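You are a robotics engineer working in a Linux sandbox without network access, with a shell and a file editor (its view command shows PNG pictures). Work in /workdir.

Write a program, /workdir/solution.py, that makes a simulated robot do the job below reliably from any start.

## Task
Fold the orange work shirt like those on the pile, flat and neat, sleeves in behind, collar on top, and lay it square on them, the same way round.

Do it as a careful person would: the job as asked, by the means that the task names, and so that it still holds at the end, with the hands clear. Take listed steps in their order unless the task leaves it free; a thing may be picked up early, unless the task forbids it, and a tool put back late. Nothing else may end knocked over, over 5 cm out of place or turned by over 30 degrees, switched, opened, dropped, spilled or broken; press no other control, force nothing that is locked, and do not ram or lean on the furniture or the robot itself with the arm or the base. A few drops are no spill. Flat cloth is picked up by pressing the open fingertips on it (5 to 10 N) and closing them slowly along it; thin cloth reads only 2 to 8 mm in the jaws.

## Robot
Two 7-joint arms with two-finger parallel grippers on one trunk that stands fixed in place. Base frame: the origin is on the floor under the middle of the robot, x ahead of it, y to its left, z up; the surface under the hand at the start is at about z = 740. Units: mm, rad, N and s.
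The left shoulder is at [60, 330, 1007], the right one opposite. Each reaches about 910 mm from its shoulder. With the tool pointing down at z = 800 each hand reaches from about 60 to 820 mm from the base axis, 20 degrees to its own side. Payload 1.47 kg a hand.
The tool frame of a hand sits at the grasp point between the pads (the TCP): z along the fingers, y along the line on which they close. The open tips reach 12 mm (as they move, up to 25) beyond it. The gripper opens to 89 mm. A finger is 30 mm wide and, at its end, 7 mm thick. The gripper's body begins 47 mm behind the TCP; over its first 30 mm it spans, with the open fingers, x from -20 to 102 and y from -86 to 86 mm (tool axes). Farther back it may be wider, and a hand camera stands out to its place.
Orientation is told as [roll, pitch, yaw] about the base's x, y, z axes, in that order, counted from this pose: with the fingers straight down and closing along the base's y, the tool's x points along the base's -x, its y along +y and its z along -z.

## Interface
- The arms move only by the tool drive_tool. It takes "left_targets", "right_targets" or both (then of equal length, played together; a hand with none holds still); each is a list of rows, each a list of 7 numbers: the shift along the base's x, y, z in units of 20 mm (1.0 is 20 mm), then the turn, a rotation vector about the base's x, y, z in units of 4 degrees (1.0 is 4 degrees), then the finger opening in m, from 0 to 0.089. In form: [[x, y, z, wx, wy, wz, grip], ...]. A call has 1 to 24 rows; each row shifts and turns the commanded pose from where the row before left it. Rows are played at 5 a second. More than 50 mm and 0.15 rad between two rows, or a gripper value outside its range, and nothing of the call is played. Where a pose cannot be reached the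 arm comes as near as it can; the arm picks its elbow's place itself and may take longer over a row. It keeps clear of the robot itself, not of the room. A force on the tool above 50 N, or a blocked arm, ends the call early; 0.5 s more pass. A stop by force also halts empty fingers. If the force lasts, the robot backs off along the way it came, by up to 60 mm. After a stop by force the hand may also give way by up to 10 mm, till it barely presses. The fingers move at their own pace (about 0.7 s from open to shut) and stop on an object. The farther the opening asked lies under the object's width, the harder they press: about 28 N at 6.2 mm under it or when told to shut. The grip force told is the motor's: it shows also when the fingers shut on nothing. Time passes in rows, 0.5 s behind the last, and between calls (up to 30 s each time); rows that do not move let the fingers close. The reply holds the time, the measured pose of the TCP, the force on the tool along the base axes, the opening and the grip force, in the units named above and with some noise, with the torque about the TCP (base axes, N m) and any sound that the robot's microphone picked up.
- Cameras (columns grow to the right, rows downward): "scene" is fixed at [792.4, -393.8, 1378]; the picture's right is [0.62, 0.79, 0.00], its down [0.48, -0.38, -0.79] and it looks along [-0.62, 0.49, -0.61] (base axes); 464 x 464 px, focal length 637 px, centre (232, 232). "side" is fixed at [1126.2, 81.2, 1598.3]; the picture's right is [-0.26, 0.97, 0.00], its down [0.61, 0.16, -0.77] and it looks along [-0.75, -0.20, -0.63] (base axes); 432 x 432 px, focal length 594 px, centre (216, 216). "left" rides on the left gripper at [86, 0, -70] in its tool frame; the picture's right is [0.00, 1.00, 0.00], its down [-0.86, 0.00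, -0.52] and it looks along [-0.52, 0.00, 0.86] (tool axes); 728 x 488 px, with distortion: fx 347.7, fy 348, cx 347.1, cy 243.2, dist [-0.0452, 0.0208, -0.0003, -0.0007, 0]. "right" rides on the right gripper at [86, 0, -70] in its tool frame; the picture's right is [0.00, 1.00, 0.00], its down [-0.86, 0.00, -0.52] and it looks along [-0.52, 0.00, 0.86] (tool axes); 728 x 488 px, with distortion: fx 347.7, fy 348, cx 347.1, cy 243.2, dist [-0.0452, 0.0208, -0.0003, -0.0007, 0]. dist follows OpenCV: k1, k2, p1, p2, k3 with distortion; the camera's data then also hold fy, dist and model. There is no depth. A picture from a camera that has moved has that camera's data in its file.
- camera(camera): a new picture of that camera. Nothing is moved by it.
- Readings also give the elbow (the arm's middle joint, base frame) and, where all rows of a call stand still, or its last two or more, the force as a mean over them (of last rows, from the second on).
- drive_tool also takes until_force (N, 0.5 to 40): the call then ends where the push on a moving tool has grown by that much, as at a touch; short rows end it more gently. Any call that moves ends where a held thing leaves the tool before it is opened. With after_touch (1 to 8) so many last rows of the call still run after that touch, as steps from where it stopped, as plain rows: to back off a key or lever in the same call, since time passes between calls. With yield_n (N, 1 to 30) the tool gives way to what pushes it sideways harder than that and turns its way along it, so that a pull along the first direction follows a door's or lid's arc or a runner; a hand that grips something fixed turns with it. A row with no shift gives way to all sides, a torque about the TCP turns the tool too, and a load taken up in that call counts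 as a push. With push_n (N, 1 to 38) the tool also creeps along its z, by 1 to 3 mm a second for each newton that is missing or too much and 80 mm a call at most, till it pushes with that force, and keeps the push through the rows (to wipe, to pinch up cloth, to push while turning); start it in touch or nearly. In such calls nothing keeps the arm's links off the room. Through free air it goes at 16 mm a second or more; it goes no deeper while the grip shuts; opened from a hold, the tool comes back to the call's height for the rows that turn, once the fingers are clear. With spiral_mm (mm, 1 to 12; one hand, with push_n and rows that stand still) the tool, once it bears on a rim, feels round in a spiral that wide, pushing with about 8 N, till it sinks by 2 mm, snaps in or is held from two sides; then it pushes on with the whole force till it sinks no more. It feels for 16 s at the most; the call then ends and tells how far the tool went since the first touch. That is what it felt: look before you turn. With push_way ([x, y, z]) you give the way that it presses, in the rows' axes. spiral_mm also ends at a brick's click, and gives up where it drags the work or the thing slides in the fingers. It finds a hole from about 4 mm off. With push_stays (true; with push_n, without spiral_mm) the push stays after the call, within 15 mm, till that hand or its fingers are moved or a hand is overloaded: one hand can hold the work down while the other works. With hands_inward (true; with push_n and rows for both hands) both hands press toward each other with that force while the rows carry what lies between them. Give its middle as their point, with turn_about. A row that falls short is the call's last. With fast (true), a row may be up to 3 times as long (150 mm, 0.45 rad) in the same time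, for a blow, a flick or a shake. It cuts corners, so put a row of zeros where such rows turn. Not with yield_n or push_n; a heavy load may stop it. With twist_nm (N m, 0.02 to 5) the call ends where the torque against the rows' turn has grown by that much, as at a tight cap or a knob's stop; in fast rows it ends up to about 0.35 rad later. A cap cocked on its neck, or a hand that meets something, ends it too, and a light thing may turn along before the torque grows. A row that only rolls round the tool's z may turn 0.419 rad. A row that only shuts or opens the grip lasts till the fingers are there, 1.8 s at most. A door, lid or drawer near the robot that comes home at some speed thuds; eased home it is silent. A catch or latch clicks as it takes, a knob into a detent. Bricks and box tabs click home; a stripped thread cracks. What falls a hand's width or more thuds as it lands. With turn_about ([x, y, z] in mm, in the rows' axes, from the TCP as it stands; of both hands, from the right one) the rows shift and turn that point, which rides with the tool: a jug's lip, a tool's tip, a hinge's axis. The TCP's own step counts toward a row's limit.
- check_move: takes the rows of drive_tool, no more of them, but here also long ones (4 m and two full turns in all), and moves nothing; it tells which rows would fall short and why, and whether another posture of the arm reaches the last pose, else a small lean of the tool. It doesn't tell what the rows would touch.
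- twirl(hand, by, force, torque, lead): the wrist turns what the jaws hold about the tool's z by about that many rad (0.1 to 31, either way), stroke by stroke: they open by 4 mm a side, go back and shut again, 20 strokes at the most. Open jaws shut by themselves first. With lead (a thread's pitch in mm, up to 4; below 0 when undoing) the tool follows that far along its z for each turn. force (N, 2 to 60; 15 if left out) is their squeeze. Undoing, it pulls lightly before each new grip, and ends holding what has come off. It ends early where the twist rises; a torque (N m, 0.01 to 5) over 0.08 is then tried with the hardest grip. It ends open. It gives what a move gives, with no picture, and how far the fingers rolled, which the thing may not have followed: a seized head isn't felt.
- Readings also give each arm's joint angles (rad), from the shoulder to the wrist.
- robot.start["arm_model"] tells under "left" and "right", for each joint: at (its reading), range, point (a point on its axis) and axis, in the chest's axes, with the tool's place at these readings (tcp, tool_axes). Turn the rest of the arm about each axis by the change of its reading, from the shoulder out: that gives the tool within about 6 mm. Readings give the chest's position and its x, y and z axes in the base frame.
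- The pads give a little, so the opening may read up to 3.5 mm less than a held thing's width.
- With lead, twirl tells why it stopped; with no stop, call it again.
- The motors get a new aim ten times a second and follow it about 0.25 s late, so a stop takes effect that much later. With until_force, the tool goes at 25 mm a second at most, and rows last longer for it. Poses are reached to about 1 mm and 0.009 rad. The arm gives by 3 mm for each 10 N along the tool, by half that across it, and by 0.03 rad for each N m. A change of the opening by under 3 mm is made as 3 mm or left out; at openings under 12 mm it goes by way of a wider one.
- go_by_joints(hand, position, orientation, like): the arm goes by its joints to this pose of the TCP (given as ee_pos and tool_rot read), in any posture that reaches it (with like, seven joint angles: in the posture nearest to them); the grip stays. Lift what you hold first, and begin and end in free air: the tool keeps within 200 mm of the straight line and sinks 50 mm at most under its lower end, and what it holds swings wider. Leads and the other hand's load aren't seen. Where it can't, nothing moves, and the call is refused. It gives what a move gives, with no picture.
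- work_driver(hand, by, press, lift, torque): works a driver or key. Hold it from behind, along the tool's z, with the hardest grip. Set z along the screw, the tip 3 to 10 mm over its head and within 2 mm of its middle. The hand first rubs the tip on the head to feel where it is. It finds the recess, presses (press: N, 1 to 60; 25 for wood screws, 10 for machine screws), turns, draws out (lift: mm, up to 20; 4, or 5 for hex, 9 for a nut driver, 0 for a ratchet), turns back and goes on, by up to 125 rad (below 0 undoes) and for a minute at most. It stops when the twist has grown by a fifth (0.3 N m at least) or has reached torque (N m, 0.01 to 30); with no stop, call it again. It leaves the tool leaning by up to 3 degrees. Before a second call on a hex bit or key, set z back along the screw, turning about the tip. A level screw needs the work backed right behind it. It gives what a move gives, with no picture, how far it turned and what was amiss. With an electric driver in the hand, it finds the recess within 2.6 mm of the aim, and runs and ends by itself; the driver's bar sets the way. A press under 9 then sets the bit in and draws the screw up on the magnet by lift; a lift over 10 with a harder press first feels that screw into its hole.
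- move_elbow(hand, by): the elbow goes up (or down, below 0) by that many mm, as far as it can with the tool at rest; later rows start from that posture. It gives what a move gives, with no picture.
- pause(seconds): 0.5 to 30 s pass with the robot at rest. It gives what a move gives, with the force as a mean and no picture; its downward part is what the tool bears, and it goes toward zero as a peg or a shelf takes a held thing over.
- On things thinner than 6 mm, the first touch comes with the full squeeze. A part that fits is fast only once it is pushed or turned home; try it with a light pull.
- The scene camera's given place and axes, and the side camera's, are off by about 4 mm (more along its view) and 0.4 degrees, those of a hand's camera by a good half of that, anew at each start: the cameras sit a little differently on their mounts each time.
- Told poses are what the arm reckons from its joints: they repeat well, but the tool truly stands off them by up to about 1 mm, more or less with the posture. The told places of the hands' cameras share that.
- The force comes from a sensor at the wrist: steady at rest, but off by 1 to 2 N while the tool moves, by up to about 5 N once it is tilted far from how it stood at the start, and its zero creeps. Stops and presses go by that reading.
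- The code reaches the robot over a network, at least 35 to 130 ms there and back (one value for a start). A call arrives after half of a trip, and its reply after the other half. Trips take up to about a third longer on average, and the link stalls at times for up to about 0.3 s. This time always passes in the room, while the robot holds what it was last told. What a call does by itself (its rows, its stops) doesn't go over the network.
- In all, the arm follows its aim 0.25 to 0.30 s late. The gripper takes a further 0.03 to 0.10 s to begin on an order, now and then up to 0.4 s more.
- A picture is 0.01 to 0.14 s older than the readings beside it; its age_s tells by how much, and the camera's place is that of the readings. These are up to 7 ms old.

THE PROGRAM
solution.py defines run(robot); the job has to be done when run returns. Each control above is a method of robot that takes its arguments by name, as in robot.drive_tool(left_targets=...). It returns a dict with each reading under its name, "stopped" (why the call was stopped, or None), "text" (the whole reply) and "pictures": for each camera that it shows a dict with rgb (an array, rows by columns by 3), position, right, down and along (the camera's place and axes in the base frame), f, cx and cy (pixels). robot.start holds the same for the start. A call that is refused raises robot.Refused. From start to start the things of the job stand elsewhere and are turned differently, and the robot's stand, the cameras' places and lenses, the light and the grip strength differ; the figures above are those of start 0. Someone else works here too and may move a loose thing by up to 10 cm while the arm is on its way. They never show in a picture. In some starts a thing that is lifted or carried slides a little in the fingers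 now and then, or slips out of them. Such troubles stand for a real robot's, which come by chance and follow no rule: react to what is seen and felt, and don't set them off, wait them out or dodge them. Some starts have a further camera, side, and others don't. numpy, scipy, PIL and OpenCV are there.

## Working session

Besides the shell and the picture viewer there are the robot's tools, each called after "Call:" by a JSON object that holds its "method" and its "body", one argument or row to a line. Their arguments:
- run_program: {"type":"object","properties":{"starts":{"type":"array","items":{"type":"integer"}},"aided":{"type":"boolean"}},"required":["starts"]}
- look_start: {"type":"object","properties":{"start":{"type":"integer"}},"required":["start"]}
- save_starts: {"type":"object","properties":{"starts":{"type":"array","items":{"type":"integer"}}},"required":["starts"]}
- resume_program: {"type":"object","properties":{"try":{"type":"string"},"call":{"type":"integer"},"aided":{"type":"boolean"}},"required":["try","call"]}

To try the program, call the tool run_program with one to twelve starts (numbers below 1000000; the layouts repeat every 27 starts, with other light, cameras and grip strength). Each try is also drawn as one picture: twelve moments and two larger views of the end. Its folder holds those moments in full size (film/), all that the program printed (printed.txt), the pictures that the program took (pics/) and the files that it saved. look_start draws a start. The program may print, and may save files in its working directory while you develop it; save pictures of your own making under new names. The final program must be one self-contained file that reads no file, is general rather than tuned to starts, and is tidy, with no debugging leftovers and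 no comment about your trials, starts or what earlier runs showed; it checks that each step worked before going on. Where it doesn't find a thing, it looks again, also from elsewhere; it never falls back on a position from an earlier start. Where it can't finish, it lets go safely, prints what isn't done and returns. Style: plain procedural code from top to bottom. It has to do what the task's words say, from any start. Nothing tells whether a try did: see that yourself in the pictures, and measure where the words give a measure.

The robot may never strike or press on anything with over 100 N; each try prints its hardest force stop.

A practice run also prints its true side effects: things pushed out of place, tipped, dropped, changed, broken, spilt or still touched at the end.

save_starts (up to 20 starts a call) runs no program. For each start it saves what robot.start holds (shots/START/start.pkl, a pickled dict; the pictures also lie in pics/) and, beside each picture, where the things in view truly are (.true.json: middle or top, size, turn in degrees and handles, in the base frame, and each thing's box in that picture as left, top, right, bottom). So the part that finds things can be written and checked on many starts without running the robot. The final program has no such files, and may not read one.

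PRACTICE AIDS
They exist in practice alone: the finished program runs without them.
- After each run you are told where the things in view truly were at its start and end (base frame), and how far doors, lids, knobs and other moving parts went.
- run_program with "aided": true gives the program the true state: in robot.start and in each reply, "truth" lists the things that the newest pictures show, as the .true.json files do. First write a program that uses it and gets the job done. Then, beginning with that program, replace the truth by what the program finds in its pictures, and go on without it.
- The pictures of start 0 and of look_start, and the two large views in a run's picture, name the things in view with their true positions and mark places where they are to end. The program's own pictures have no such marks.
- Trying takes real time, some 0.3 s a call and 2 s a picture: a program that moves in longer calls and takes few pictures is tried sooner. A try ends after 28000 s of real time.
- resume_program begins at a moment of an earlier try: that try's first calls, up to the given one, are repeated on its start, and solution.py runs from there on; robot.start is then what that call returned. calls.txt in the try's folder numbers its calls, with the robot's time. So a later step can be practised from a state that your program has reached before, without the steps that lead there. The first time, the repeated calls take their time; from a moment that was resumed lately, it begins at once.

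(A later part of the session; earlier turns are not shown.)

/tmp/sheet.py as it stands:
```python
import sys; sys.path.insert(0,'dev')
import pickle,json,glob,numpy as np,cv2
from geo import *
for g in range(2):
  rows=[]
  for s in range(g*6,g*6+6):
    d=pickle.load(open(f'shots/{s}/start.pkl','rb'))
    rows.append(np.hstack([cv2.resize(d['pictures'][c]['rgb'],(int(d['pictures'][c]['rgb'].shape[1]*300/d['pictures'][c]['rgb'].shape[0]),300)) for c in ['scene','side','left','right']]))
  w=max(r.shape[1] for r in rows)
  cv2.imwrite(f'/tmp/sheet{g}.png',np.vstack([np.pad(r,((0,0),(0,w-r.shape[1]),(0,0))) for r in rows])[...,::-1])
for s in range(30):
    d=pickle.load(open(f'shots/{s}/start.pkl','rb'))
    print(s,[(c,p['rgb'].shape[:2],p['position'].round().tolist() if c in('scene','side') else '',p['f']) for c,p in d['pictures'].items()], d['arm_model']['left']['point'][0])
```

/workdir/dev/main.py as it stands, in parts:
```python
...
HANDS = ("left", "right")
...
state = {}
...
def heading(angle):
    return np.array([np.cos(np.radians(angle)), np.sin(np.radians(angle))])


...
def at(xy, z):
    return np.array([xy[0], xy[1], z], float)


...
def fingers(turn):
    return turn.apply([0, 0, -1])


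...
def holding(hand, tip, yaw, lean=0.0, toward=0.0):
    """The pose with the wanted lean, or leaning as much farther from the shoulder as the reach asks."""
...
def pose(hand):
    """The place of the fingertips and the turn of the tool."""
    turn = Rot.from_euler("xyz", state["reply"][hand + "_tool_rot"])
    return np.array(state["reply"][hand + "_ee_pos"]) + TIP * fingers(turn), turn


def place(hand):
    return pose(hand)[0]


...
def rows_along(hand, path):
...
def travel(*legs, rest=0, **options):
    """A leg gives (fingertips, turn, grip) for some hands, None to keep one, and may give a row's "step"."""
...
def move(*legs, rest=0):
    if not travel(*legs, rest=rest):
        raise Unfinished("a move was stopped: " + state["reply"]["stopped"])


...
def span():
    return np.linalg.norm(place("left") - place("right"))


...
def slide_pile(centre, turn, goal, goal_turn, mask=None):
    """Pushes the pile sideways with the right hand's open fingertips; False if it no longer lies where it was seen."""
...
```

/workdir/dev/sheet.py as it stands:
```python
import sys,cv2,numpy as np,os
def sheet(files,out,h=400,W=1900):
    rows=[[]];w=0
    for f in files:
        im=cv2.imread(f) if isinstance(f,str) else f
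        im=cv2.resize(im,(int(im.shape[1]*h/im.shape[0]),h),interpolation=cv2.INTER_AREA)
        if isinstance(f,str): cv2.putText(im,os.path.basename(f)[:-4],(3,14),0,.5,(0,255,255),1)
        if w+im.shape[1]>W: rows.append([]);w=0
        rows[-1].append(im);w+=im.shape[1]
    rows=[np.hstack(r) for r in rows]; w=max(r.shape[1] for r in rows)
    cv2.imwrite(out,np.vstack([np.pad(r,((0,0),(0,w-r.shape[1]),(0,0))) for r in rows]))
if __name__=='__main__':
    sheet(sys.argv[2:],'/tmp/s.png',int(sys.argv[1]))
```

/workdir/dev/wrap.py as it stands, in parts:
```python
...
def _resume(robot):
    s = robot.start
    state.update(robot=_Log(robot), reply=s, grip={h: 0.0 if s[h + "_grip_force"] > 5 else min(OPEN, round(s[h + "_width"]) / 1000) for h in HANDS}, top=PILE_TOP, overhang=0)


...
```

Call:
{"method": "run_program", "body": {
  "starts": [1080,1081,1082,1083,1085,1086,1087,1088,1090,1103,1104,1106]
}}

```text
start 1080: the program ran to its end; ended at 142 s after 74 calls; force stops 0; side effects: none; picture: runs/035_start1080/film.png
truly, at the start (base frame, mm): orange work shirt middle [408.0, -37.0, 759.0], its own corners (two of the hem, then the upper outer ends) [[287.0, 182.0, 742.0], [366.0, -258.0, 745.0], [527.0, -197.0, 741.0], [391.0, 163.0, 741.0]], the middle of its top edge [518.0, -38.0, 742.0], 37% lying open; folded orange work shirt middle [506.0, -603.0, 789.0], turned -84.0 degrees; folded orange work shirt middle [515.0, -589.0, 769.0], turned -83.0 degrees; folded orange work shirt middle [511.0, -597.0, 749.0], turned -85.0 degrees
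truly, at the end (base frame, mm): orange work shirt middle [492.0, -600.0, 809.0], its own corners (two of the hem, then the upper outer ends) [[641.0, -532.0, 800.0], [623.0, -602.0, 800.0], [535.0, -517.0, 800.0], [552.0, -637.0, 808.0]], the middle of its top edge [675.0, -589.0, 800.0], 29% lying open; folded orange work shirt middle [507.0, -602.0, 789.0], turned -83.0 degrees
   measure_half -> [{'left': [682, 334], 'right': [673, 83]}, 357.9, None]
   measure_half -> [{'left': [682, 334], 'right': [674, 82]}, 357.6, None]
   pile_shift -> [0, 0]
   measure_folded -> [[9, -3, 8, 3], -14.7, 146.1]

start 1081: the program ran to its end; ended at 138 s after 73 calls; force stops 0; side effects: none; picture: runs/035_start1081/film.png
truly, at the start (base frame, mm): orange work shirt middle [405.0, -105.0, 759.0], its own corners (two of the hem, then the upper outer ends) [[355.0, 140.0, 742.0], [298.0, -304.0, 745.0], [470.0, -293.0, 741.0], [448.0, 90.0, 741.0]], the middle of its top edge [509.0, -139.0, 742.0], 37% lying open
truly, at the end (base frame, mm): orange work shirt middle [520.0, -636.0, 813.0], its own corners (two of the hem, then the upper outer ends) [[648.0, -574.0, 800.0], [591.0, -620.0, 805.0], [571.0, -549.0, 800.0], [580.0, -655.0, 808.0]], the middle of its top edge [702.0, -575.0, 800.0], 29% lying open; folded orange work shirt middle [545.0, -625.0, 789.0], turned -73.0 degrees
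   measure_half -> [{'left': [686, 325], 'right': [667, 62]}, 345.7, None]
   measure_half -> [{'left': [687, 325], 'right': [667, 63]}, 347.2, None]
   pile_shift -> [0, 0]
   measure_folded -> [[18, 1, 10, 3], -1.5, 148.9]

start 1082: the program ran to its end; ended at 133 s after 72 calls; force stops 0; side effects: none; picture: runs/035_start1082/film.png
truly, at the start (base frame, mm): orange work shirt middle [397.0, -33.0, 759.0], its own corners (two of the hem, then the upper outer ends) [[317.0, 204.0, 742.0], [316.0, -243.0, 745.0], [485.0, -211.0, 741.0], [415.0, 167.0, 741.0]], the middle of its top edge [504.0, -53.0, 742.0], 37% lying open; folded orange work shirt middle [469.0, -537.0, 789.0], turned -93.0 degrees; folded orange work shirt middle [482.0, -532.0, 769.0], turned -92.0 degrees; folded orange work shirt middle [475.0, -542.0, 749.0], turned -94.0 degrees
truly, at the end (base frame, mm): orange work shirt middle [456.0, -546.0, 810.0], its own corners (two of the hem, then the upper outer ends) [[588.0, -532.0, 800.0], [586.0, -596.0, 802.0], [515.0, -483.0, 800.0], [499.0, -588.0, 814.0]], the middle of its top edge [641.0, -548.0, 800.0], 29% lying open; folded orange work shirt middle [466.0, -542.0, 789.0], turned -92.0 degrees
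   measure_half -> [{'left': [685, 328], 'right': [666, 78]}, 358.1, None]
   measure_half -> [{'left': [685, 329], 'right': [667, 78]}, 358.1, None]
   pile_shift -> [0, 0]
   measure_folded -> [[-2, 5, 14, -1], -0.5, 147.0]

start 1083: the program ran to its end; ended at 142 s after 68 calls; force stops 0; side effects: none; picture: runs/035_start1083/film.png
truly, at the start (base frame, mm): orange work shirt middle [433.0, 113.0, 759.0], its own corners (two of the hem, then the upper outer ends) [[395.0, 360.0, 742.0], [317.0, -80.0, 745.0], [489.0, -78.0, 741.0], [485.0, 306.0, 741.0]], the middle of its top edge [535.0, 74.0, 742.0], 37% lying open; folded orange work shirt middle [519.0, -437.0, 789.0], turned -78.0 degrees; folded orange work shirt middle [527.0, -429.0, 769.0], turned -77.0 degrees
truly, at the end (base frame, mm): orange work shirt middle [512.0, -443.0, 810.0], its own corners (two of the hem, then the upper outer ends) [[623.0, -394.0, 811.0], [663.0, -468.0, 803.0], [561.0, -369.0, 800.0], [572.0, -479.0, 808.0]], the middle of its top edge [692.0, -392.0, 800.0], 29% lying open; folded orange work shirt middle [527.0, -438.0, 789.0], turned -77.0 degrees
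   measure_half -> [{'left': [687, 334], 'right': [663, 90]}, 365.3, None]
   measure_half -> [{'left': [686, 334], 'right': [663, 90]}, 365.2, None]
   pile_shift -> [0, 0]
   measure_folded -> [[6, 0, 12, 4], 2.5, 147.0]

start 1085: the program ran to its end; ended at 141 s after 71 calls; force stops 0; side effects: none; picture: runs/035_start1085/film.png
truly, at the start (base frame, mm): orange work shirt middle [461.0, 65.0, 759.0], its own corners (two of the hem, then the upper outer ends) [[477.0, 315.0, 742.0], [307.0, -99.0, 745.0], [476.0, -133.0, 741.0], [554.0, 243.0, 741.0]], the middle of its top edge [553.0, 6.0, 742.0], 37% lying open
truly, at the end (base frame, mm): orange work shirt middle [497.0, -438.0, 810.0], its own corners (two of the hem, then the upper outer ends) [[623.0, -334.0, 811.0], [598.0, -407.0, 805.0], [537.0, -345.0, 800.0], [547.0, -459.0, 808.0]], the middle of its top edge [671.0, -374.0, 800.0], 29% lying open; folded orange work shirt middle [517.0, -434.0, 789.0], turned -69.0 degrees
   measure_half -> [{'left': [676, 322], 'right': [672, 63]}, 350.2, None]
   measure_half -> [{'left': [678, 321], 'right': [672, 62]}, 349.7, None]
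   pile_shift -> [0, 0]
   measure_folded -> [[20, -2, 6, 4], -6.9, 143.0]

start 1086: the program ran to its end; ended at 258 s after 230 calls; force stops 2, the hardest at 50 N; side effects: wear pile was pushed out of place; picture: runs/035_start1086/film.png
truly, at the start (base frame, mm): orange work shirt middle [421.0, 74.0, 759.0], its own corners (two of the hem, then the upper outer ends) [[362.0, 317.0, 742.0], [322.0, -128.0, 745.0], [494.0, -111.0, 741.0], [457.0, 271.0, 741.0]], the middle of its top edge [526.0, 44.0, 742.0], 37% lying open
truly, at the end (base frame, mm): orange work shirt middle [511.0, -162.0, 826.0], its own corners (two of the hem, then the upper outer ends) [[653.0, -180.0, 836.0], [663.0, -114.0, 800.0], [571.0, -69.0, 771.0], [547.0, -149.0, 823.0]], the middle of its top edge [684.0, -217.0, 800.0], 15% lying open; folded orange work shirt middle [505.0, -227.0, 789.0], turned -91.0 degrees; folded orange work shirt middle [516.0, -221.0, 769.0], turned -90.0 degrees; folded orange work shirt middle [512.0, -227.0, 749.0], turned -93.0 degrees
   measure_half -> [{'left': [692, 323], 'right': [680, 66]}, 351.7, None]
   measure_half -> [{'left': [693, 323], 'right': [680, 67]}, 352.0, None]
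   pile_shift -> [0, 0]
#52 d24 t=101.8/1119 l[376, -138, 1197] F[0.4, -1.5, 1.1] w6.9 r[626, -168, 1197] F[0.4, -2.0, -2.8] w5.1 STOP stopped in row 8 (left hand): the force on the tool passed its limit at 50 N (the readings
Not done: a move was stopped: stopped in row 8 (left hand): the force on the tool passed its limit at 50 N (the readings are from after the stop); the commanded pose is now the measured one
#229 d15 t=256.1/1462 r[450, -341, 813] F[-0.7, -0.3, 1.4] w88.8 STOP stopped in row 15 (right hand): the force on the tool passed its limit at 50 N (the readin
Not done: a move was stopped: stopped in row 15 (right hand): the force on the tool passed its limit at 50 N (the readings are from after the stop); the commanded pose is now the measured one

start 1087: the program ran to its end; ended at 140 s after 71 calls; force stops 0; side effects: none; picture: runs/035_start1087/film.png
truly, at the start (base frame, mm): orange work shirt middle [491.0, -19.0, 759.0], its own corners (two of the hem, then the upper outer ends) [[394.0, 212.0, 742.0], [425.0, -234.0, 745.0], [592.0, -190.0, 741.0], [495.0, 181.0, 741.0]], the middle of its top edge [600.0, -32.0, 742.0], 37% lying open; folded orange work shirt middle [459.0, -523.0, 789.0], turned -94.0 degrees; folded orange work shirt middle [472.0, -521.0, 769.0], turned -93.0 degrees; folded orange work shirt middle [465.0, -530.0, 749.0], turned -95.0 degrees
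truly, at the end (base frame, mm): orange work shirt middle [439.0, -526.0, 809.0], its own corners (two of the hem, then the upper outer ends) [[550.0, -521.0, 801.0], [582.0, -593.0, 802.0], [514.0, -473.0, 800.0], [479.0, -580.0, 808.0]], the middle of its top edge [628.0, -533.0, 801.0], 30% lying open; folded orange work shirt middle [453.0, -528.0, 789.0], turned -93.0 degrees
   measure_half -> [{'left': [681, 334], 'right': [660, 87]}, 362.3, None]
   measure_half -> [{'left': [681, 334], 'right': [661, 87]}, 362.3, None]
   pile_shift -> [0, 0]
   measure_folded -> [[8, 5, 14, 5], 1.8, 149.0]

start 1088: the program ran to its end; ended at 128 s after 69 calls; force stops 0; side effects: none; picture: runs/035_start1088/film.png
truly, at the start (base frame, mm): orange work shirt middle [544.0, 87.0, 759.0], its own corners (two of the hem, then the upper outer ends) [[520.0, 336.0, 742.0], [418.0, -99.0, 745.0], [590.0, -106.0, 741.0], [607.0, 277.0, 741.0]], the middle of its top edge [644.0, 43.0, 742.0], 37% lying open; folded orange work shirt middle [570.0, -438.0, 789.0], turned -101.0 degrees; folded orange work shirt middle [582.0, -439.0, 769.0], turned -100.0 degrees; folded orange work shirt middle [575.0, -441.0, 749.0], turned -103.0 degrees
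truly, at the end (base frame, mm): orange work shirt middle [549.0, -434.0, 810.0], its own corners (two of the hem, then the upper outer ends) [[669.0, -446.0, 801.0], [658.0, -491.0, 804.0], [638.0, -380.0, 801.0], [587.0, -480.0, 817.0]], the middle of its top edge [733.0, -465.0, 800.0], 29% lying open; folded orange work shirt middle [566.0, -439.0, 789.0], turned -101.0 degrees
   measure_half -> [{'left': [685, 331], 'right': [670, 79]}, 357.3, None]
   measure_half -> [{'left': [686, 331], 'right': [668, 79]}, 357.2, None]
   pile_shift -> [0, 0]
   measure_folded -> [[11, -2, 12, 4], 1.3, 146.5]

start 1090: the program ran to its end; ended at 133 s after 69 calls; force stops 0; side effects: none; picture: runs/035_start1090/film.png
truly, at the start (base frame, mm): orange work shirt middle [463.0, 65.0, 759.0], its own corners (two of the hem, then the upper outer ends) [[358.0, 292.0, 742.0], [404.0, -153.0, 745.0], [569.0, -104.0, 741.0], [460.0, 265.0, 741.0]], the middle of its top edge [572.0, 55.0, 742.0], 37% lying open
truly, at the end (base frame, mm): orange work shirt middle [584.0, -428.0, 810.0], its own corners (two of the hem, then the upper outer ends) [[710.0, -403.0, 803.0], [699.0, -460.0, 804.0], [659.0, -361.0, 800.0], [649.0, -453.0, 813.0]], the middle of its top edge [773.0, -425.0, 800.0], 29% lying open; folded orange work shirt middle [603.0, -431.0, 789.0], turned -90.0 degrees
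   measure_half -> [{'left': [684, 335], 'right': [671, 88]}, 361.6, None]
   measure_half -> [{'left': [684, 335], 'right': [671, 88]}, 361.6, None]
   pile_shift -> [0, 0]
   measure_folded -> [[12, -2, 14, 2], 2.3, 144.9]

start 1103: the program ran to its end; ended at 131 s after 64 calls; force stops 0; side effects: none; picture: runs/035_start1103/film.png
truly, at the start (base frame, mm): orange work shirt middle [508.0, -93.0, 759.0], its own corners (two of the hem, then the upper outer ends) [[370.0, 116.0, 742.0], [483.0, -316.0, 745.0], [639.0, -243.0, 741.0], [475.0, 105.0, 741.0]], the middle of its top edge [617.0, -85.0, 742.0], 37% lying open; folded orange work shirt middle [650.0, -602.0, 789.0], turned -97.0 degrees; folded orange work shirt middle [662.0, -604.0, 769.0], turned -96.0 degrees; folded orange work shirt middle [655.0, -609.0, 749.0], turned -99.0 degrees
truly, at the end (base frame, mm): orange work shirt middle [532.0, 197.0, 748.0], its own corners (two of the hem, then the upper outer ends) [[747.0, 85.0, 741.0], [293.0, 60.0, 748.0], [329.0, 192.0, 749.0], [732.0, 179.0, 745.0]], the middle of its top edge [532.0, 17.0, 742.0], 47% lying open; folded orange work shirt middle [651.0, -603.0, 789.0], turned -97.0 degrees; folded orange work shirt middle [662.0, -604.0, 769.0], turned -96.0 degrees; folded orange work shirt middle [656.0, -610.0, 749.0], turned -99.0 degrees
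   measure_half -> [{'left': [679, 328], 'right': [672, 75]}, 355.1, None]
#34 d4 t=66.2/684 r[677, -787, 776] F[-0.3, -0.2, 0.2] w88.8 STOP stopped in row 4 (right hand): the force on the tool changed by as much as was asked; the 
#41 d4 t=82.9/709 r[676, -788, 775] F[-1.2, 0.1, 1.5] w88.8 STOP stopped in row 4 (right hand): the force on the tool changed by as much as was asked; the 
#48 d4 t=97.2/729 r[677, -788, 775] F[-0.9, 0.9, 0.9] w88.8 STOP stopped in row 4 (right hand): the force on the tool changed by as much as was asked; the 
#55 d4 t=113.2/752 r[678, -788, 775] F[-1.0, 0.5, 1.4] w88.8 STOP stopped in row 4 (right hand): the force on the tool changed by as much as was asked; the 
#62 d4 t=128.4/773 r[677, -788, 775] F[-0.8, 0.3, 2.7] w88.8 STOP stopped in row 4 (right hand): the force on the tool changed by as much as was asked; the 
Not done: the pile could not be slid within reach of both hands

start 1104: the program ran to its end; ended at 140 s after 73 calls; force stops 0; side effects: none; picture: runs/035_start1104/film.png
truly, at the start (base frame, mm): orange work shirt middle [418.0, -77.0, 759.0], its own corners (two of the hem, then the upper outer ends) [[364.0, 167.0, 742.0], [314.0, -277.0, 745.0], [486.0, -264.0, 741.0], [458.0, 119.0, 741.0]], the middle of its top edge [522.0, -109.0, 742.0], 37% lying open; folded orange work shirt middle [534.0, -613.0, 789.0], turned -73.0 degrees; folded orange work shirt middle [540.0, -611.0, 769.0], turned -72.0 degrees; folded orange work shirt middle [537.0, -615.0, 749.0], turned -74.0 degrees
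truly, at the end (base frame, mm): orange work shirt middle [518.0, -610.0, 811.0], its own corners (two of the hem, then the upper outer ends) [[631.0, -553.0, 800.0], [655.0, -608.0, 804.0], [556.0, -519.0, 800.0], [575.0, -610.0, 818.0]], the middle of its top edge [695.0, -556.0, 800.0], 28% lying open; folded orange work shirt middle [536.0, -611.0, 789.0], turned -72.0 degrees
   measure_half -> [{'left': [691, 333], 'right': [674, 81]}, 356.3, None]
   measure_half -> [{'left': [691, 333], 'right': [674, 81]}, 356.3, None]
   pile_shift -> [0, 0]
   measure_folded -> [[6, -4, 10, 7], -7.9, 145.0]

start 1106: the program ran to its end; ended at 135 s after 68 calls; force stops 0; side effects: none; picture: runs/035_start1106/film.png
truly, at the start (base frame, mm): orange work shirt middle [466.0, 96.0, 759.0], its own corners (two of the hem, then the upper outer ends) [[390.0, 334.0, 742.0], [382.0, -113.0, 745.0], [552.0, -84.0, 741.0], [488.0, 295.0, 741.0]], the middle of its top edge [573.0, 74.0, 742.0], 37% lying open; folded orange work shirt middle [600.0, -432.0, 789.0], turned -76.0 degrees; folded orange work shirt middle [607.0, -426.0, 769.0], turned -74.0 degrees; folded orange work shirt middle [604.0, -431.0, 749.0], turned -77.0 degrees
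truly, at the end (base frame, mm): orange work shirt middle [592.0, -429.0, 810.0], its own corners (two of the hem, then the upper outer ends) [[702.0, -394.0, 801.0], [742.0, -449.0, 803.0], [647.0, -349.0, 800.0], [650.0, -463.0, 804.0]], the middle of its top edge [768.0, -373.0, 800.0], 29% lying open; folded orange work shirt middle [606.0, -427.0, 789.0], turned -75.0 degrees
   measure_half -> [{'left': [685, 328], 'right': [665, 77]}, 357.9, None]
   measure_half -> [{'left': [686, 328], 'right': [664, 78]}, 358.5, None]
   pile_shift -> [0, 0]
   measure_folded -> [[6, -1, 12, 6], 3.1, 146.9]
```

```bash
cd /workdir && sed -n '/view 8/,$p' runs/035_start1086/log.txt | cut -c1-200 | head -40; echo ...; tail -12 runs/035_start1086/log.txt | cut -c1-200; echo; sed -n '/view 5/,$p' runs/035_start1103/log.txt | cut -c1-330 | head -24; python3 dev/fin.py runs/035_*
```

```text
   view 8 791.0
   find_pile -> [[505, -228], -0.8, [351, 280], 'mask']
#41 d6 t=82.1/851 l[542, 295, 1221] F[-0.8, -0.1, 1.1] w88.5 r[542, 0, 1221] F[-0.7, -0.6, 0.0] w88.8 
   view 9 752.0
   measure_half -> [{'left': [693, 323], 'right': [680, 67]}, 352.0, None]
#44 d14 t=86.7/858 l[692, 323, 865] F[-0.2, -0.1, 0.3] w88.5 r[680, 61, 865] F[-0.2, -0.2, -0.1] w88.8 
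   view 10 750.0
   mismatch -> 0.0
#47 d4 t=88.6/870 l[692, 323, 783] F[-0.2, 0.0, 0.2] w59.7 r[679, 61, 783] F[-0.2, -0.3, -0.1] w59.7 
#48 d13 t=93.4/950 l[694, 322, 770] F[0.9, 0.2, 6.8] w7.5 r[681, 63, 771] F[0.3, -0.2, 6.4] w6.0 
#49 d3 t=94.6/971 l[672, 323, 845] F[-0.3, -0.3, 0.0] w7.5 r[659, 62, 845] F[-0.5, -0.1, -0.6] w6.0 
#50 d21 t=99.5/1058 l[377, 50, 1317] F[1.2, -0.5, 0.1] w7.2 r[621, 25, 1312] F[-2.8, -1.1, -0.3] w5.1 
   view 11 791.0
   pile_shift -> [0, 0]
#52 d24 t=101.8/1119 l[376, -138, 1197] F[0.4, -1.5, 1.1] w6.9 r[626, -168, 1197] F[0.4, -2.0, -2.8] w5.1 STOP stopped in row 8 (left hand): the force on the tool passed its limit at 50 N (the reading
Not done: a move was stopped: stopped in row 8 (left hand): the force on the tool passed its limit at 50 N (the readings are from after the stop); the commanded pose is now the measured one
#53 d12 t=105.6/1199 l[376, -152, 868] F[0.2, 0.4, 1.4] w6.9 r[629, -160, 870] F[-0.9, 0.1, 0.8] w5.1 
#54 d4 t=107.0/1235 l[376, -151, 912] F[-0.3, 0.2, 0.0] w31.5 r[628, -160, 942] F[-0.3, -0.1, -0.3] w32.4 
#55 d1 t=108.1/1252 l[376, -152, 944] F[-0.1, 0.2, -0.2] w31.5 r[630, -161, 981] F[-0.1, -0.2, 0.0] w32.4 
#56 d2 t=108.9/1253 l[376, -151, 952] F[0.0, 0.1, 0.0] w31.5 r[630, -161, 997] F[-0.3, -0.3, -0.2] w32.4 
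#57 d1 t=109.7/1254 l[376, -152, 957] F[-0.2, 0.1, -0.1] w31.5 r[630, -160, 1015] F[-0.7, -0.4, -0.3] w32.4 
#58 d7 t=111.7/1256 r[456, -226, 1221] F[-0.4, -1.0, -0.5] w88.8 
   view 12 791.0
   find_pile -> [[519, -219], -2.2, [378, 294], 'mask']
#60 d13 t=113.0/1260 r[468, -199, 1182] F[-0.6, -0.8, 0.1] w88.8 
#61 d11 t=113.8/1261 r[467, -199, 1182] F[-0.5, -0.9, -0.1] w88.8 
#62 d10 t=114.6/1263 r[467, -199, 1182] F[-0.7, -0.9, -0.2] w88.8 
#63 d9 t=115.4/1264 r[467, -199, 1182] F[-0.6, -0.7, -0.1] w88.8 
#64 d8 t=116.2/1265 r[467, -199, 1182] F[-0.8, -0.8, -0.2] w88.8 
#65 d7 t=117.0/1266 r[467, -199, 1182] F[-0.9, -0.9, -0.1] w88.8 
#66 d6 t=117.9/1267 r[467, -199, 1182] F[-0.9, -0.8, 0.0] w88.8 
#67 d5 t=118.8/1269 r[467, -199, 1182] F[-0.7, -0.9, -0.1] w88.8 
#68 d4 t=119.6/1270 r[467, -199, 1182] F[-0.8, -0.8, 0.0] w88.8 
#69 d3 t=120.4/1271 r[467, -199, 1182] F[-0.8, -0.8, -0.1] w88.8 
#70 d2 t=121.2/1272 r[467, -199, 1182] F[-0.7, -0.9, -0.3] w88.8 
#71 d1 t=122.1/1273 r[467, -199, 1182] F[-0.6, -0.9, 0.0] w88.8 
#72 d11 t=122.9/1274 r[467, -199, 1182] F[-0.6, -0.6, -0.3] w88.8 
#73 d10 t=123.7/1275 r[467, -199, 1182] F[-0.8, -0.8, -0.1] w88.8 
#74 d9 t=124.5/1276 r[467, -199, 1182] F[-0.7, -0.8, -0.2] w88.8 
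#75 d8 t=125.3/1278 r[467, -199, 1182] F[-0.8, -0.9, -0.2] w88.8 
...
#220 d9 t=246.0/1449 r[423, -269, 1179] F[-0.6, -0.9, -0.1] w88.8 
#221 d8 t=246.8/1450 r[423, -269, 1179] F[-0.6, -0.9, -0.2] w88.8 
#222 d7 t=247.7/1451 r[423, -269, 1179] F[-0.7, -0.9, -0.3] w88.8 
#223 d6 t=248.5/1451 r[423, -269, 1179] F[-0.7, -0.8, 0.0] w88.8 
#224 d5 t=249.3/1452 r[423, -269, 1179] F[-0.6, -0.9, -0.2] w88.8 
#225 d4 t=250.1/1453 r[423, -269, 1179] F[-0.6, -0.9, 0.0] w88.8 
#226 d3 t=250.9/1454 r[423, -269, 1179] F[-0.4, -0.9, -0.1] w88.8 
#227 d2 t=251.7/1454 r[423, -269, 1179] F[-0.6, -1.1, -0.3] w88.8 
#228 d1 t=252.6/1455 r[423, -269, 1179] F[-0.5, -1.0, -0.3] w88.8 
#229 d15 t=256.1/1462 r[450, -341, 813] F[-0.7, -0.3, 1.4] w88.8 STOP stopped in row 15 (right hand): the force on the tool passed its limit at 50 N (the readin
Not done: a move was stopped: stopped in row 15 (right hand): the force on the tool passed its limit at 50 N (the readings are from after the stop); the commanded pose is now the measured one
#230 d5 t=257.7/1470 l[376, -152, 1015] F[0.0, -0.1, -0.2] w31.5 r[450, -342, 1014] F[0.0, -0.3, -0.7] w88.8 

   view 5 752.0
   measure_half -> [{'left': [679, 328], 'right': [672, 75]}, 355.1, None]
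#29 d14 t=56.0/668 r[591, -602, 1220] F[0.0, -0.4, 0.1] w88.3 
   view 6 791.0
   find_pile -> [[643, -602], -6.5, [352, 280], 'mask']
#31 d14 t=60.3/675 r[676, -786, 935] F[0.0, 0.2, -0.2] w88.8 
   view 7 791.0
   mismatch -> 0.0
#33 d2 t=61.6/678 r[677, -789, 864] F[0.1, 0.0, -0.1] w88.8 
#34 d4 t=66.2/684 r[677, -787, 776] F[-0.3, -0.2, 0.2] w88.8 STOP stopped in row 4 (right hand): the force on the tool changed by as much as was asked; the 
#35 d4 t=68.5/687 r[676, -786, 932] F[-0.2, 0.1, -0.4] w88.3 
#36 d14 t=71.8/692 r[591, -602, 1221] F[0.2, 0.2, -0.1] w88.3 
   view 8 791.0
   find_pile -> [[643, -603], -6.5, [353, 280], 'mask']
#38 d14 t=76.2/698 r[675, -788, 935] F[0.0, 0.2, -0.4] w88.8 
   view 9 791.0
   mismatch -> 0.0
#40 d2 t=78.2/702 r[676, -790, 864] F[-0.1, 0.3, -0.1] w88.3 
#41 d4 t=82.9/709 r[676, -788, 775] F[-1.2, 0.1, 1.5] w88.8 STOP stopped in row 4 (right hand): the force on the tool changed by as much as was asked; the 
#42 d4 t=84.3/712 r[676, -787, 932] F[-0.1, 0.1, -0.6] w88.3 
#43 d14 t=87.8/716 r[590, -604, 1223] F[0.2, 0.0, 0.1] w88.3 
   view 10 791.0
   find_pile -> [[643, -602], -6.5, [352, 280], 'mask']
#45 d14 t=91.4/721 r[678, -786, 935] F[0.2, 0.4, 0.3] w88.8 
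```

View /workdir/runs/035_start1086/film.png

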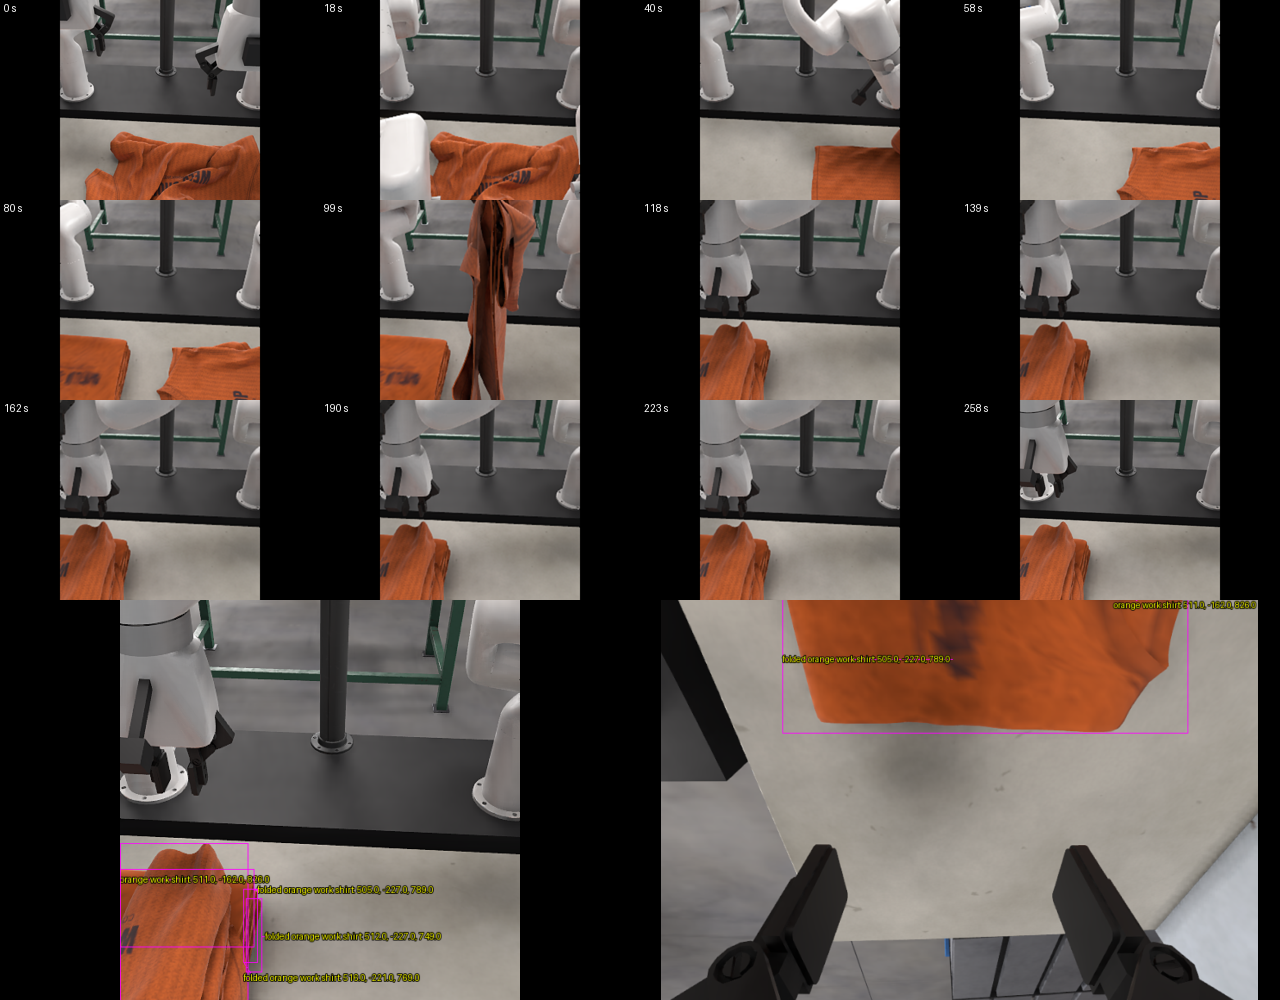

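View /tmp/s.png

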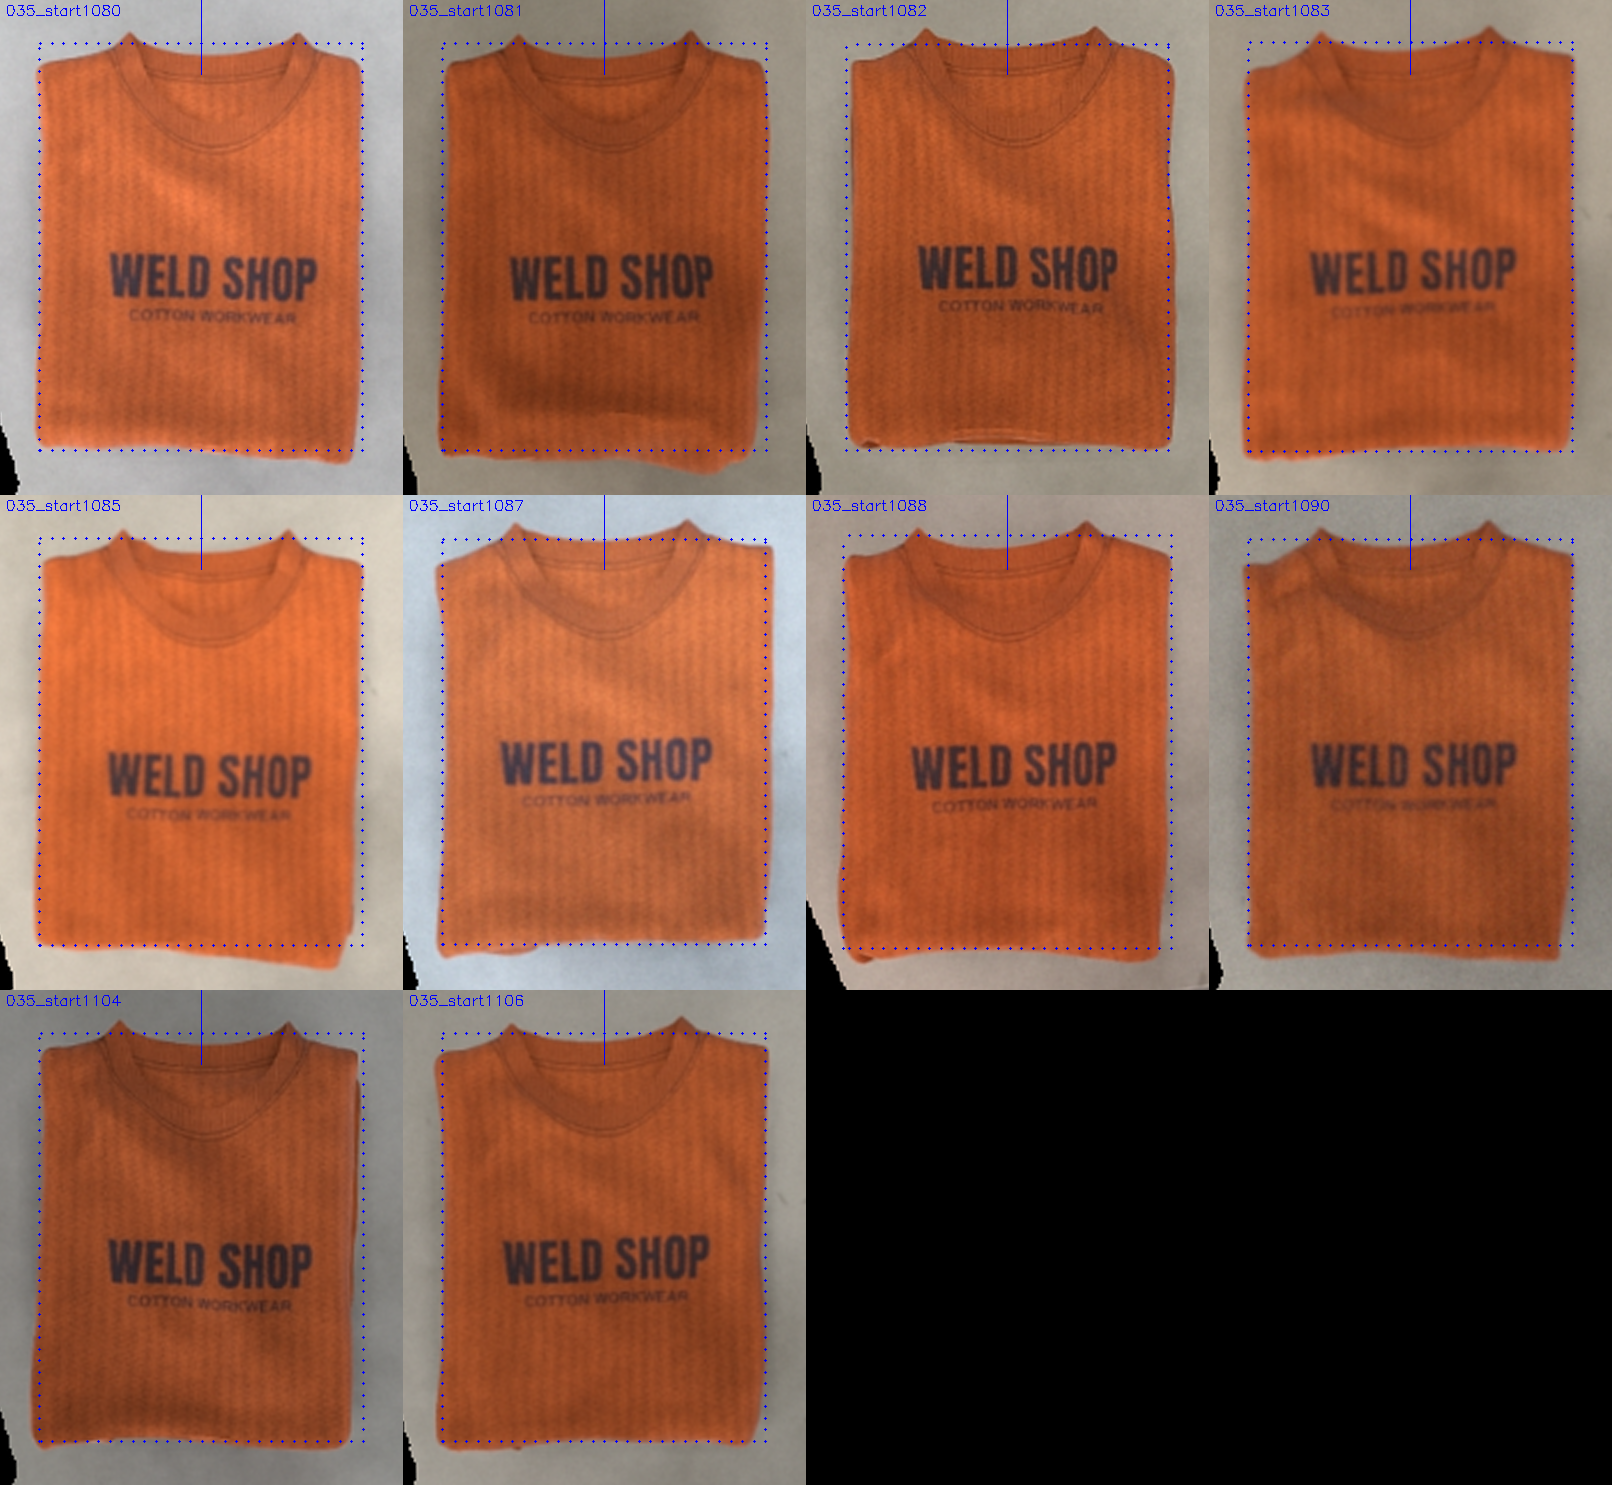

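View /workdir/runs/035_start1103/film.png

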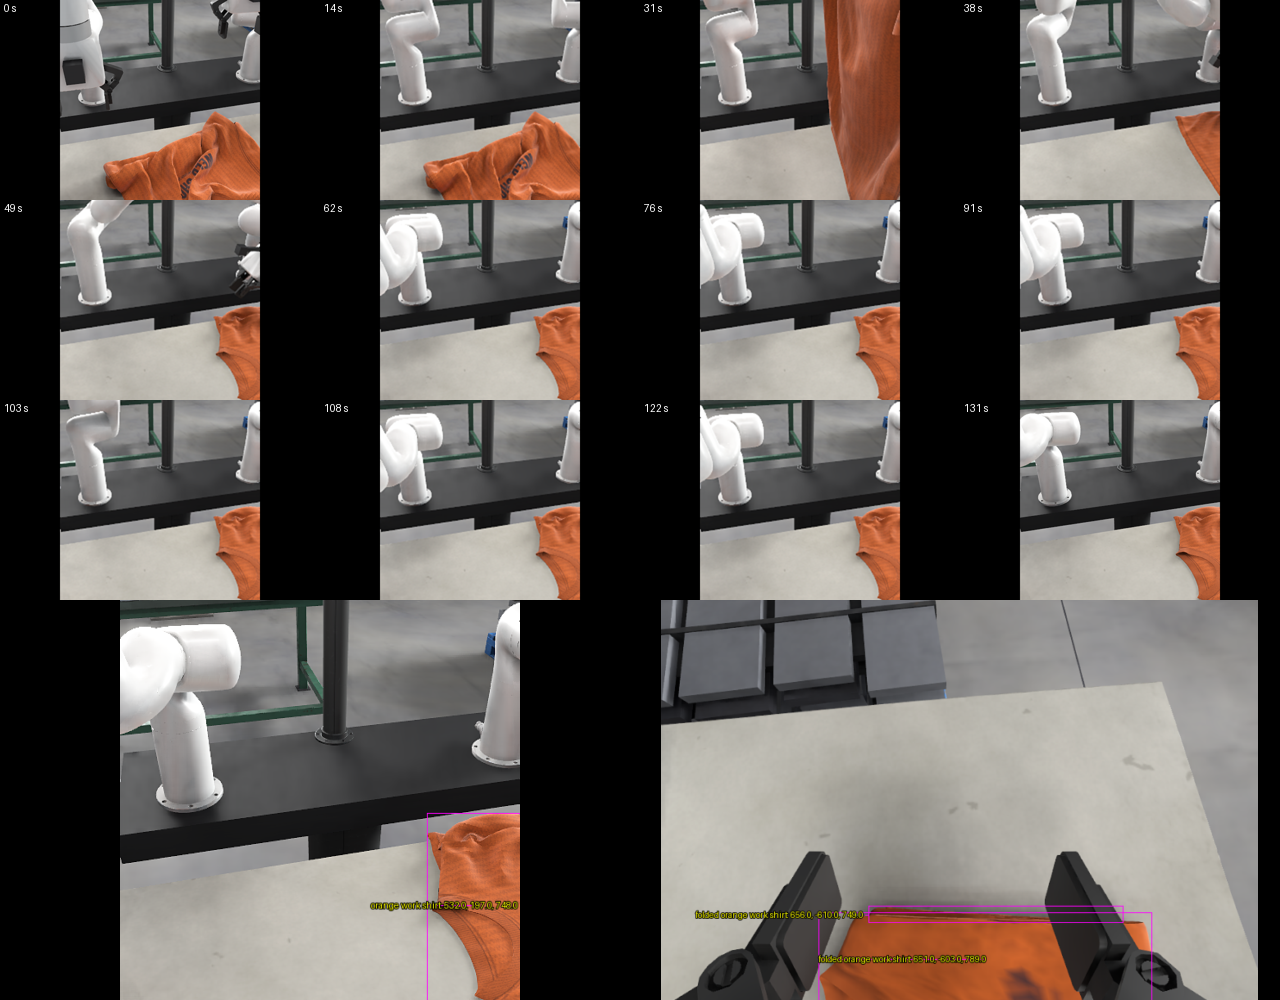

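```bash
cd /workdir && sed -n 48,54p runs/035_start1086/calls.txt; ls runs/035_start1103/pics | grep png | tr '\n' ' '; grep -h -A8 "view 7" runs/021_start23/log.txt runs/021_start23/printed.txt 2>/dev/null | cut -c1-160 | head -30; cat > /tmp/t4.py <<'E'
import sys,numpy as np
sys.path.insert(0,'/workdir/dev')
import main as m
class Stop(Exception): pass
def mv(*legs,**k):
    for leg in legs:
        tip,turn,_=leg['right']; f=m.fingers(turn)
        print(np.round(tip-25*f), 'lean %.0f'%np.degrees(np.arccos(-f[2])), np.round(f,2))
    return True
m.move=mv; m.travel=mv; m.state['reply']={'right_force':[0,0,0]}
m.slide_pile(np.array([643.,-602]),-6.5,np.array([560.,-225]),-6.5)
E
python3 /tmp/t4.py
```

```text
48 93.4 s drive_tool
49 94.6 s drive_tool
50 99.5 s drive_tool
51 99.6 s camera
52 101.8 s drive_tool
53 105.6 s drive_tool
54 107.0 s drive_tool
000_left.png 000_right.png 000_scene.png 000_side.png 005_left.png 006_right.png 008_right.png 011_left.png 012_right.png 014_left.png 015_right.png 034_left.png 035_right.png 038_right.png 040_right.png 047_right.png 050_right.png 056_right.png 059_right.png 066_right.png 068_right.png 075_right.png 078_right.png [ 676. -787.  934.] lean 44 [-0.08 -0.69 -0.72]
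[ 676. -788.  864.] lean 40 [-0.07 -0.64 -0.77]
[ 676. -787.  764.] lean 42 [-0.08 -0.66 -0.74]
[ 654. -690.  758.] lean 4 [ 0.01  0.07 -1.  ]
[ 630. -614.  759.] lean 8 [ 0.02  0.14 -0.99]
[ 606. -538.  759.] lean 8 [ 0.02  0.14 -0.99]
[ 582. -462.  759.] lean 8 [ 0.02  0.14 -0.99]
[ 558. -385.  759.] lean 8 [ 0.02  0.14 -0.99]
[ 555. -410.  764.] lean 8 [ 0.02  0.14 -0.99]
[ 555. -410.  929.] lean 8 [ 0.02  0.14 -0.99]
```

```bash
cd /workdir && cat > dev/t_stop.py <<'E'


def show():
    r = state["reply"]
    for h in HANDS:
        print("    ", h, np.round(place(h)), np.round(fingers(pose(h)[1]), 2), r[h + "_joint angles"], r[h + "_elbow"], r[h + "_force"], r[h + "_wrist_torque"])
    print("     span %.0f" % span())


def run(robot):
    _resume(robot)
    show()
    centre, turn, length = np.array([505., -228]), -0.8, 352.
    ahead, across = heading(turn - 1.5), heading(turn + 88.5)
    gap = span() - 2

    def over_pile(left, z, forward, lean, step):
        near = centre + (22 - length / 2 + forward) * ahead + (left - 2) * across
        return {"left": holding("left", at(near, z), turn, lean, turn - 90),
                "right": holding("right", at(near + gap * ahead, z), turn), "step": step}
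    legs = np.array([(270, 1292, 15, 10, 44), (167, 1237, 20, 25, 44), (27, 1148, 19, 40, 44), (-63, 1078, 16, 52, 40)], float)
    for a, b in zip(legs, legs[1:]):
        for s in (0.5, 1):
            ok = travel(over_pile(*(a + s * (b - a))))
            show()
            robot.camera(camera="left")
            if not ok:
                robot.camera(camera="scene")
                return
E
cat dev/main.py dev/wrap.py dev/t_stop.py > solution.py
```

```text
(no output)
```

Call:
{"method": "resume_program", "body": {
  "try": "035_start1086",
  "call": 51
}}

```text
start 1086: the program ran to its end; ended at 108 s after 12 calls; force stops 0; side effects: wear pile was pushed out of place; wear tee is still touched; picture: runs/036_start1086/film.png
truly, at the start (base frame, mm): orange work shirt middle [421.0, 74.0, 759.0], its own corners (two of the hem, then the upper outer ends) [[362.0, 317.0, 742.0], [322.0, -128.0, 745.0], [494.0, -111.0, 741.0], [457.0, 271.0, 741.0]], the middle of its top edge [526.0, 44.0, 742.0], 37% lying open
truly, at the end (base frame, mm): orange work shirt middle [499.0, -246.0, 932.0], its own corners (two of the hem, then the upper outer ends) [[645.0, -274.0, 989.0], [655.0, -148.0, 801.0], [566.0, -59.0, 755.0], [537.0, -257.0, 898.0]], the middle of its top edge [671.0, -293.0, 960.0], 21% lying open; folded orange work shirt middle [504.0, -227.0, 789.0], turned -91.0 degrees; folded orange work shirt middle [516.0, -221.0, 769.0], turned -90.0 degrees; folded orange work shirt middle [512.0, -227.0, 749.0], turned -93.0 degrees
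-0.881, 0.152, 1.747, 1.176, 0.049, 1.765, 0.853] [121.9, 323.9, 1298.1] [0.5, -0.7, 0.7] [0.21, -0.06, -0.02]
     right [ 633.  -17. 1264.] [ 0.47  0.26 -0.84] [0.792, 0.34, -0.452, 0.927, 0.206, 1.332, 0.428] [176.0, -245.0, 1267.1] [-1.4, -1.1, -0.7] [0.2, -0.06, 0.02]
     span 256
#2 d2 t=102.0/554 l[378, -47, 1260] F[-0.1, -1.1, 0.8] w6.9 r[623, -72, 1260] F[-1.1, -1.0, -0.9] w5.1 
     left [ 378.  -58. 1237.] [-0.01 -0.42 -0.91] [-0.983, 0.246, 1.946, 1.391, 0.035, 1.492, 0.923] [129.9, 347.1, 1295.9] [-0.1, -1.1, 0.8] [0.29, -0.1, 0.01]
     right [ 633.  -68. 1237.] [ 0.4   0.18 -0.9 ] [0.74, 0.33, -0.464, 0.956, 0.187, 1.428, 0.363] [179.0, -252.8, 1269.1] [-1.1, -1.0, -0.9] [0.18, -0.08, 0.03]
     span 256
#3 d2 t=103.3/580 l[375, -114, 1214] F[-0.5, -1.1, 1.3] w6.9 r[623, -140, 1216] F[-0.7, -0.3, -0.7] w5.1 
     left [ 375. -128. 1193.] [-0.01 -0.54 -0.84] [-0.925, 0.248, 1.922, 1.602, 0.099, 1.159, 0.915] [132.0, 344.1, 1295.2] [-0.5, -1.1, 1.3] [0.36, -0.11, 0.07]
     right [ 629. -138. 1192.] [ 0.24  0.08 -0.97] [0.663, 0.401, -0.552, 0.906, 0.243, 1.627, 0.234] [199.8, -256.2, 1259.0] [-0.7, -0.3, -0.7] [0.13, -0.07, 0.0]
     span 255
#4 d2 t=105.2/601 l[372, -181, 1166] F[-0.7, -1.0, 2.4] w6.9 r[625, -208, 1172] F[-1.1, -0.4, -0.6] w5.1 
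     left [ 372. -197. 1147.] [-0.01 -0.64 -0.76] [-0.586, 0.141, 1.571, 1.724, 0.339, 0.864, 0.778] [124.0, 309.1, 1297.1] [-0.7, -1.0, 2.4] [0.47, -0.12, 0.09]
     right [ 628. -208. 1147.] [ 0.1   0.02 -0.99] [0.557, 0.431, -0.562, 0.951, 0.244, 1.709, 0.108] [213.0, -267.9, 1254.9] [-1.1, -0.4, -0.6] [0.13, -0.12, -0.01]
     span 256
#5 d2 t=107.1/623 l[368, -224, 1130] F[-0.5, -1.4, 2.6] w6.9 r[623, -252, 1138] F[-0.6, -0.2, -0.3] w5.1 
     left [ 368. -242. 1113.] [-0.01 -0.72 -0.69] [-0.281, 0.269, 1.37, 1.812, 0.276, 0.599, 0.803] [159.0, 305.1, 1286.9] [-0.5, -1.4, 2.6] [0.57, -0.09, 0.09]
     right [ 623. -252. 1113.] [ 0.  0. -1.] [0.487, 0.454, -0.565, 1.002, 0.244, 1.74, 0.024] [221.9, -276.0, 1251.0] [-0.6, -0.2, -0.3] [0.09, -0.07, 0.0]
     span 255
#6 d2 t=108.2/635 l[364, -268, 1094] F[-0.6, -1.4, 2.9] w6.9 r[620, -298, 1103] F[-0.5, 0.2, -0.6] w5.1 
     left [ 364. -288. 1078.] [-0.01 -0.79 -0.62] [-0.033, 0.424, 1.213, 1.833, 0.199, 0.365, 0.81] [199.2, 284.9, 1266.9] [-0.6, -1.4, 2.9] [0.64, -0.09, 0.1]
     right [ 619. -298. 1078.] [-0. -0. -1.] [0.485, 0.37, -0.583, 1.229, 0.197, 1.599, -0.047] [202.9, -287.0, 1263.9] [-0.5, 0.2, -0.6] [0.04, -0.03, -0.01]
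     span 256
```

```bash
cd /workdir && python3 - <<'E'
s=open('dev/t_stop.py').read()
i=s.index('    legs = np.array')
s=s[:i]+'''    global play
    real = play
    kept = {}
    play = lambda paths, **o: kept.update(paths) or True
    move(*(over_pile(*leg) for leg in (
        (167, 1237, 20, 25, 44), (27, 1148, 19, 40, 44), (-63, 1078, 16, 52, 40), (-153, 1042, 13, 60, 33),
        (-212, 1055, 10, 66, 22), (-153, 1072, 7, 60, 30), (-78, 1018, 4, 50, 32), (77, 840, 1, 25, 35), (120, 815, 1, 15, 22))))
    play = real
    targets = {hand + "_targets": rows_along(hand, path[:24]) for hand, path in kept.items()}
    print(robot.check_move(**targets)["text"])
    state["reply"] = robot.drive_tool(**targets)
    print(state["reply"]["text"])
    show()
    print([np.round(p[0]).tolist() for p in kept["left"][:9]])
    for c in ("left", "right", "scene", "side"):
        try:
            robot.camera(camera=c)
        except robot.Refused:
            pass
'''
open('dev/t_stop2.py','w').write(s)
E
cat dev/main.py dev/wrap.py dev/t_stop2.py > solution.py
```

```text
(no output)
```

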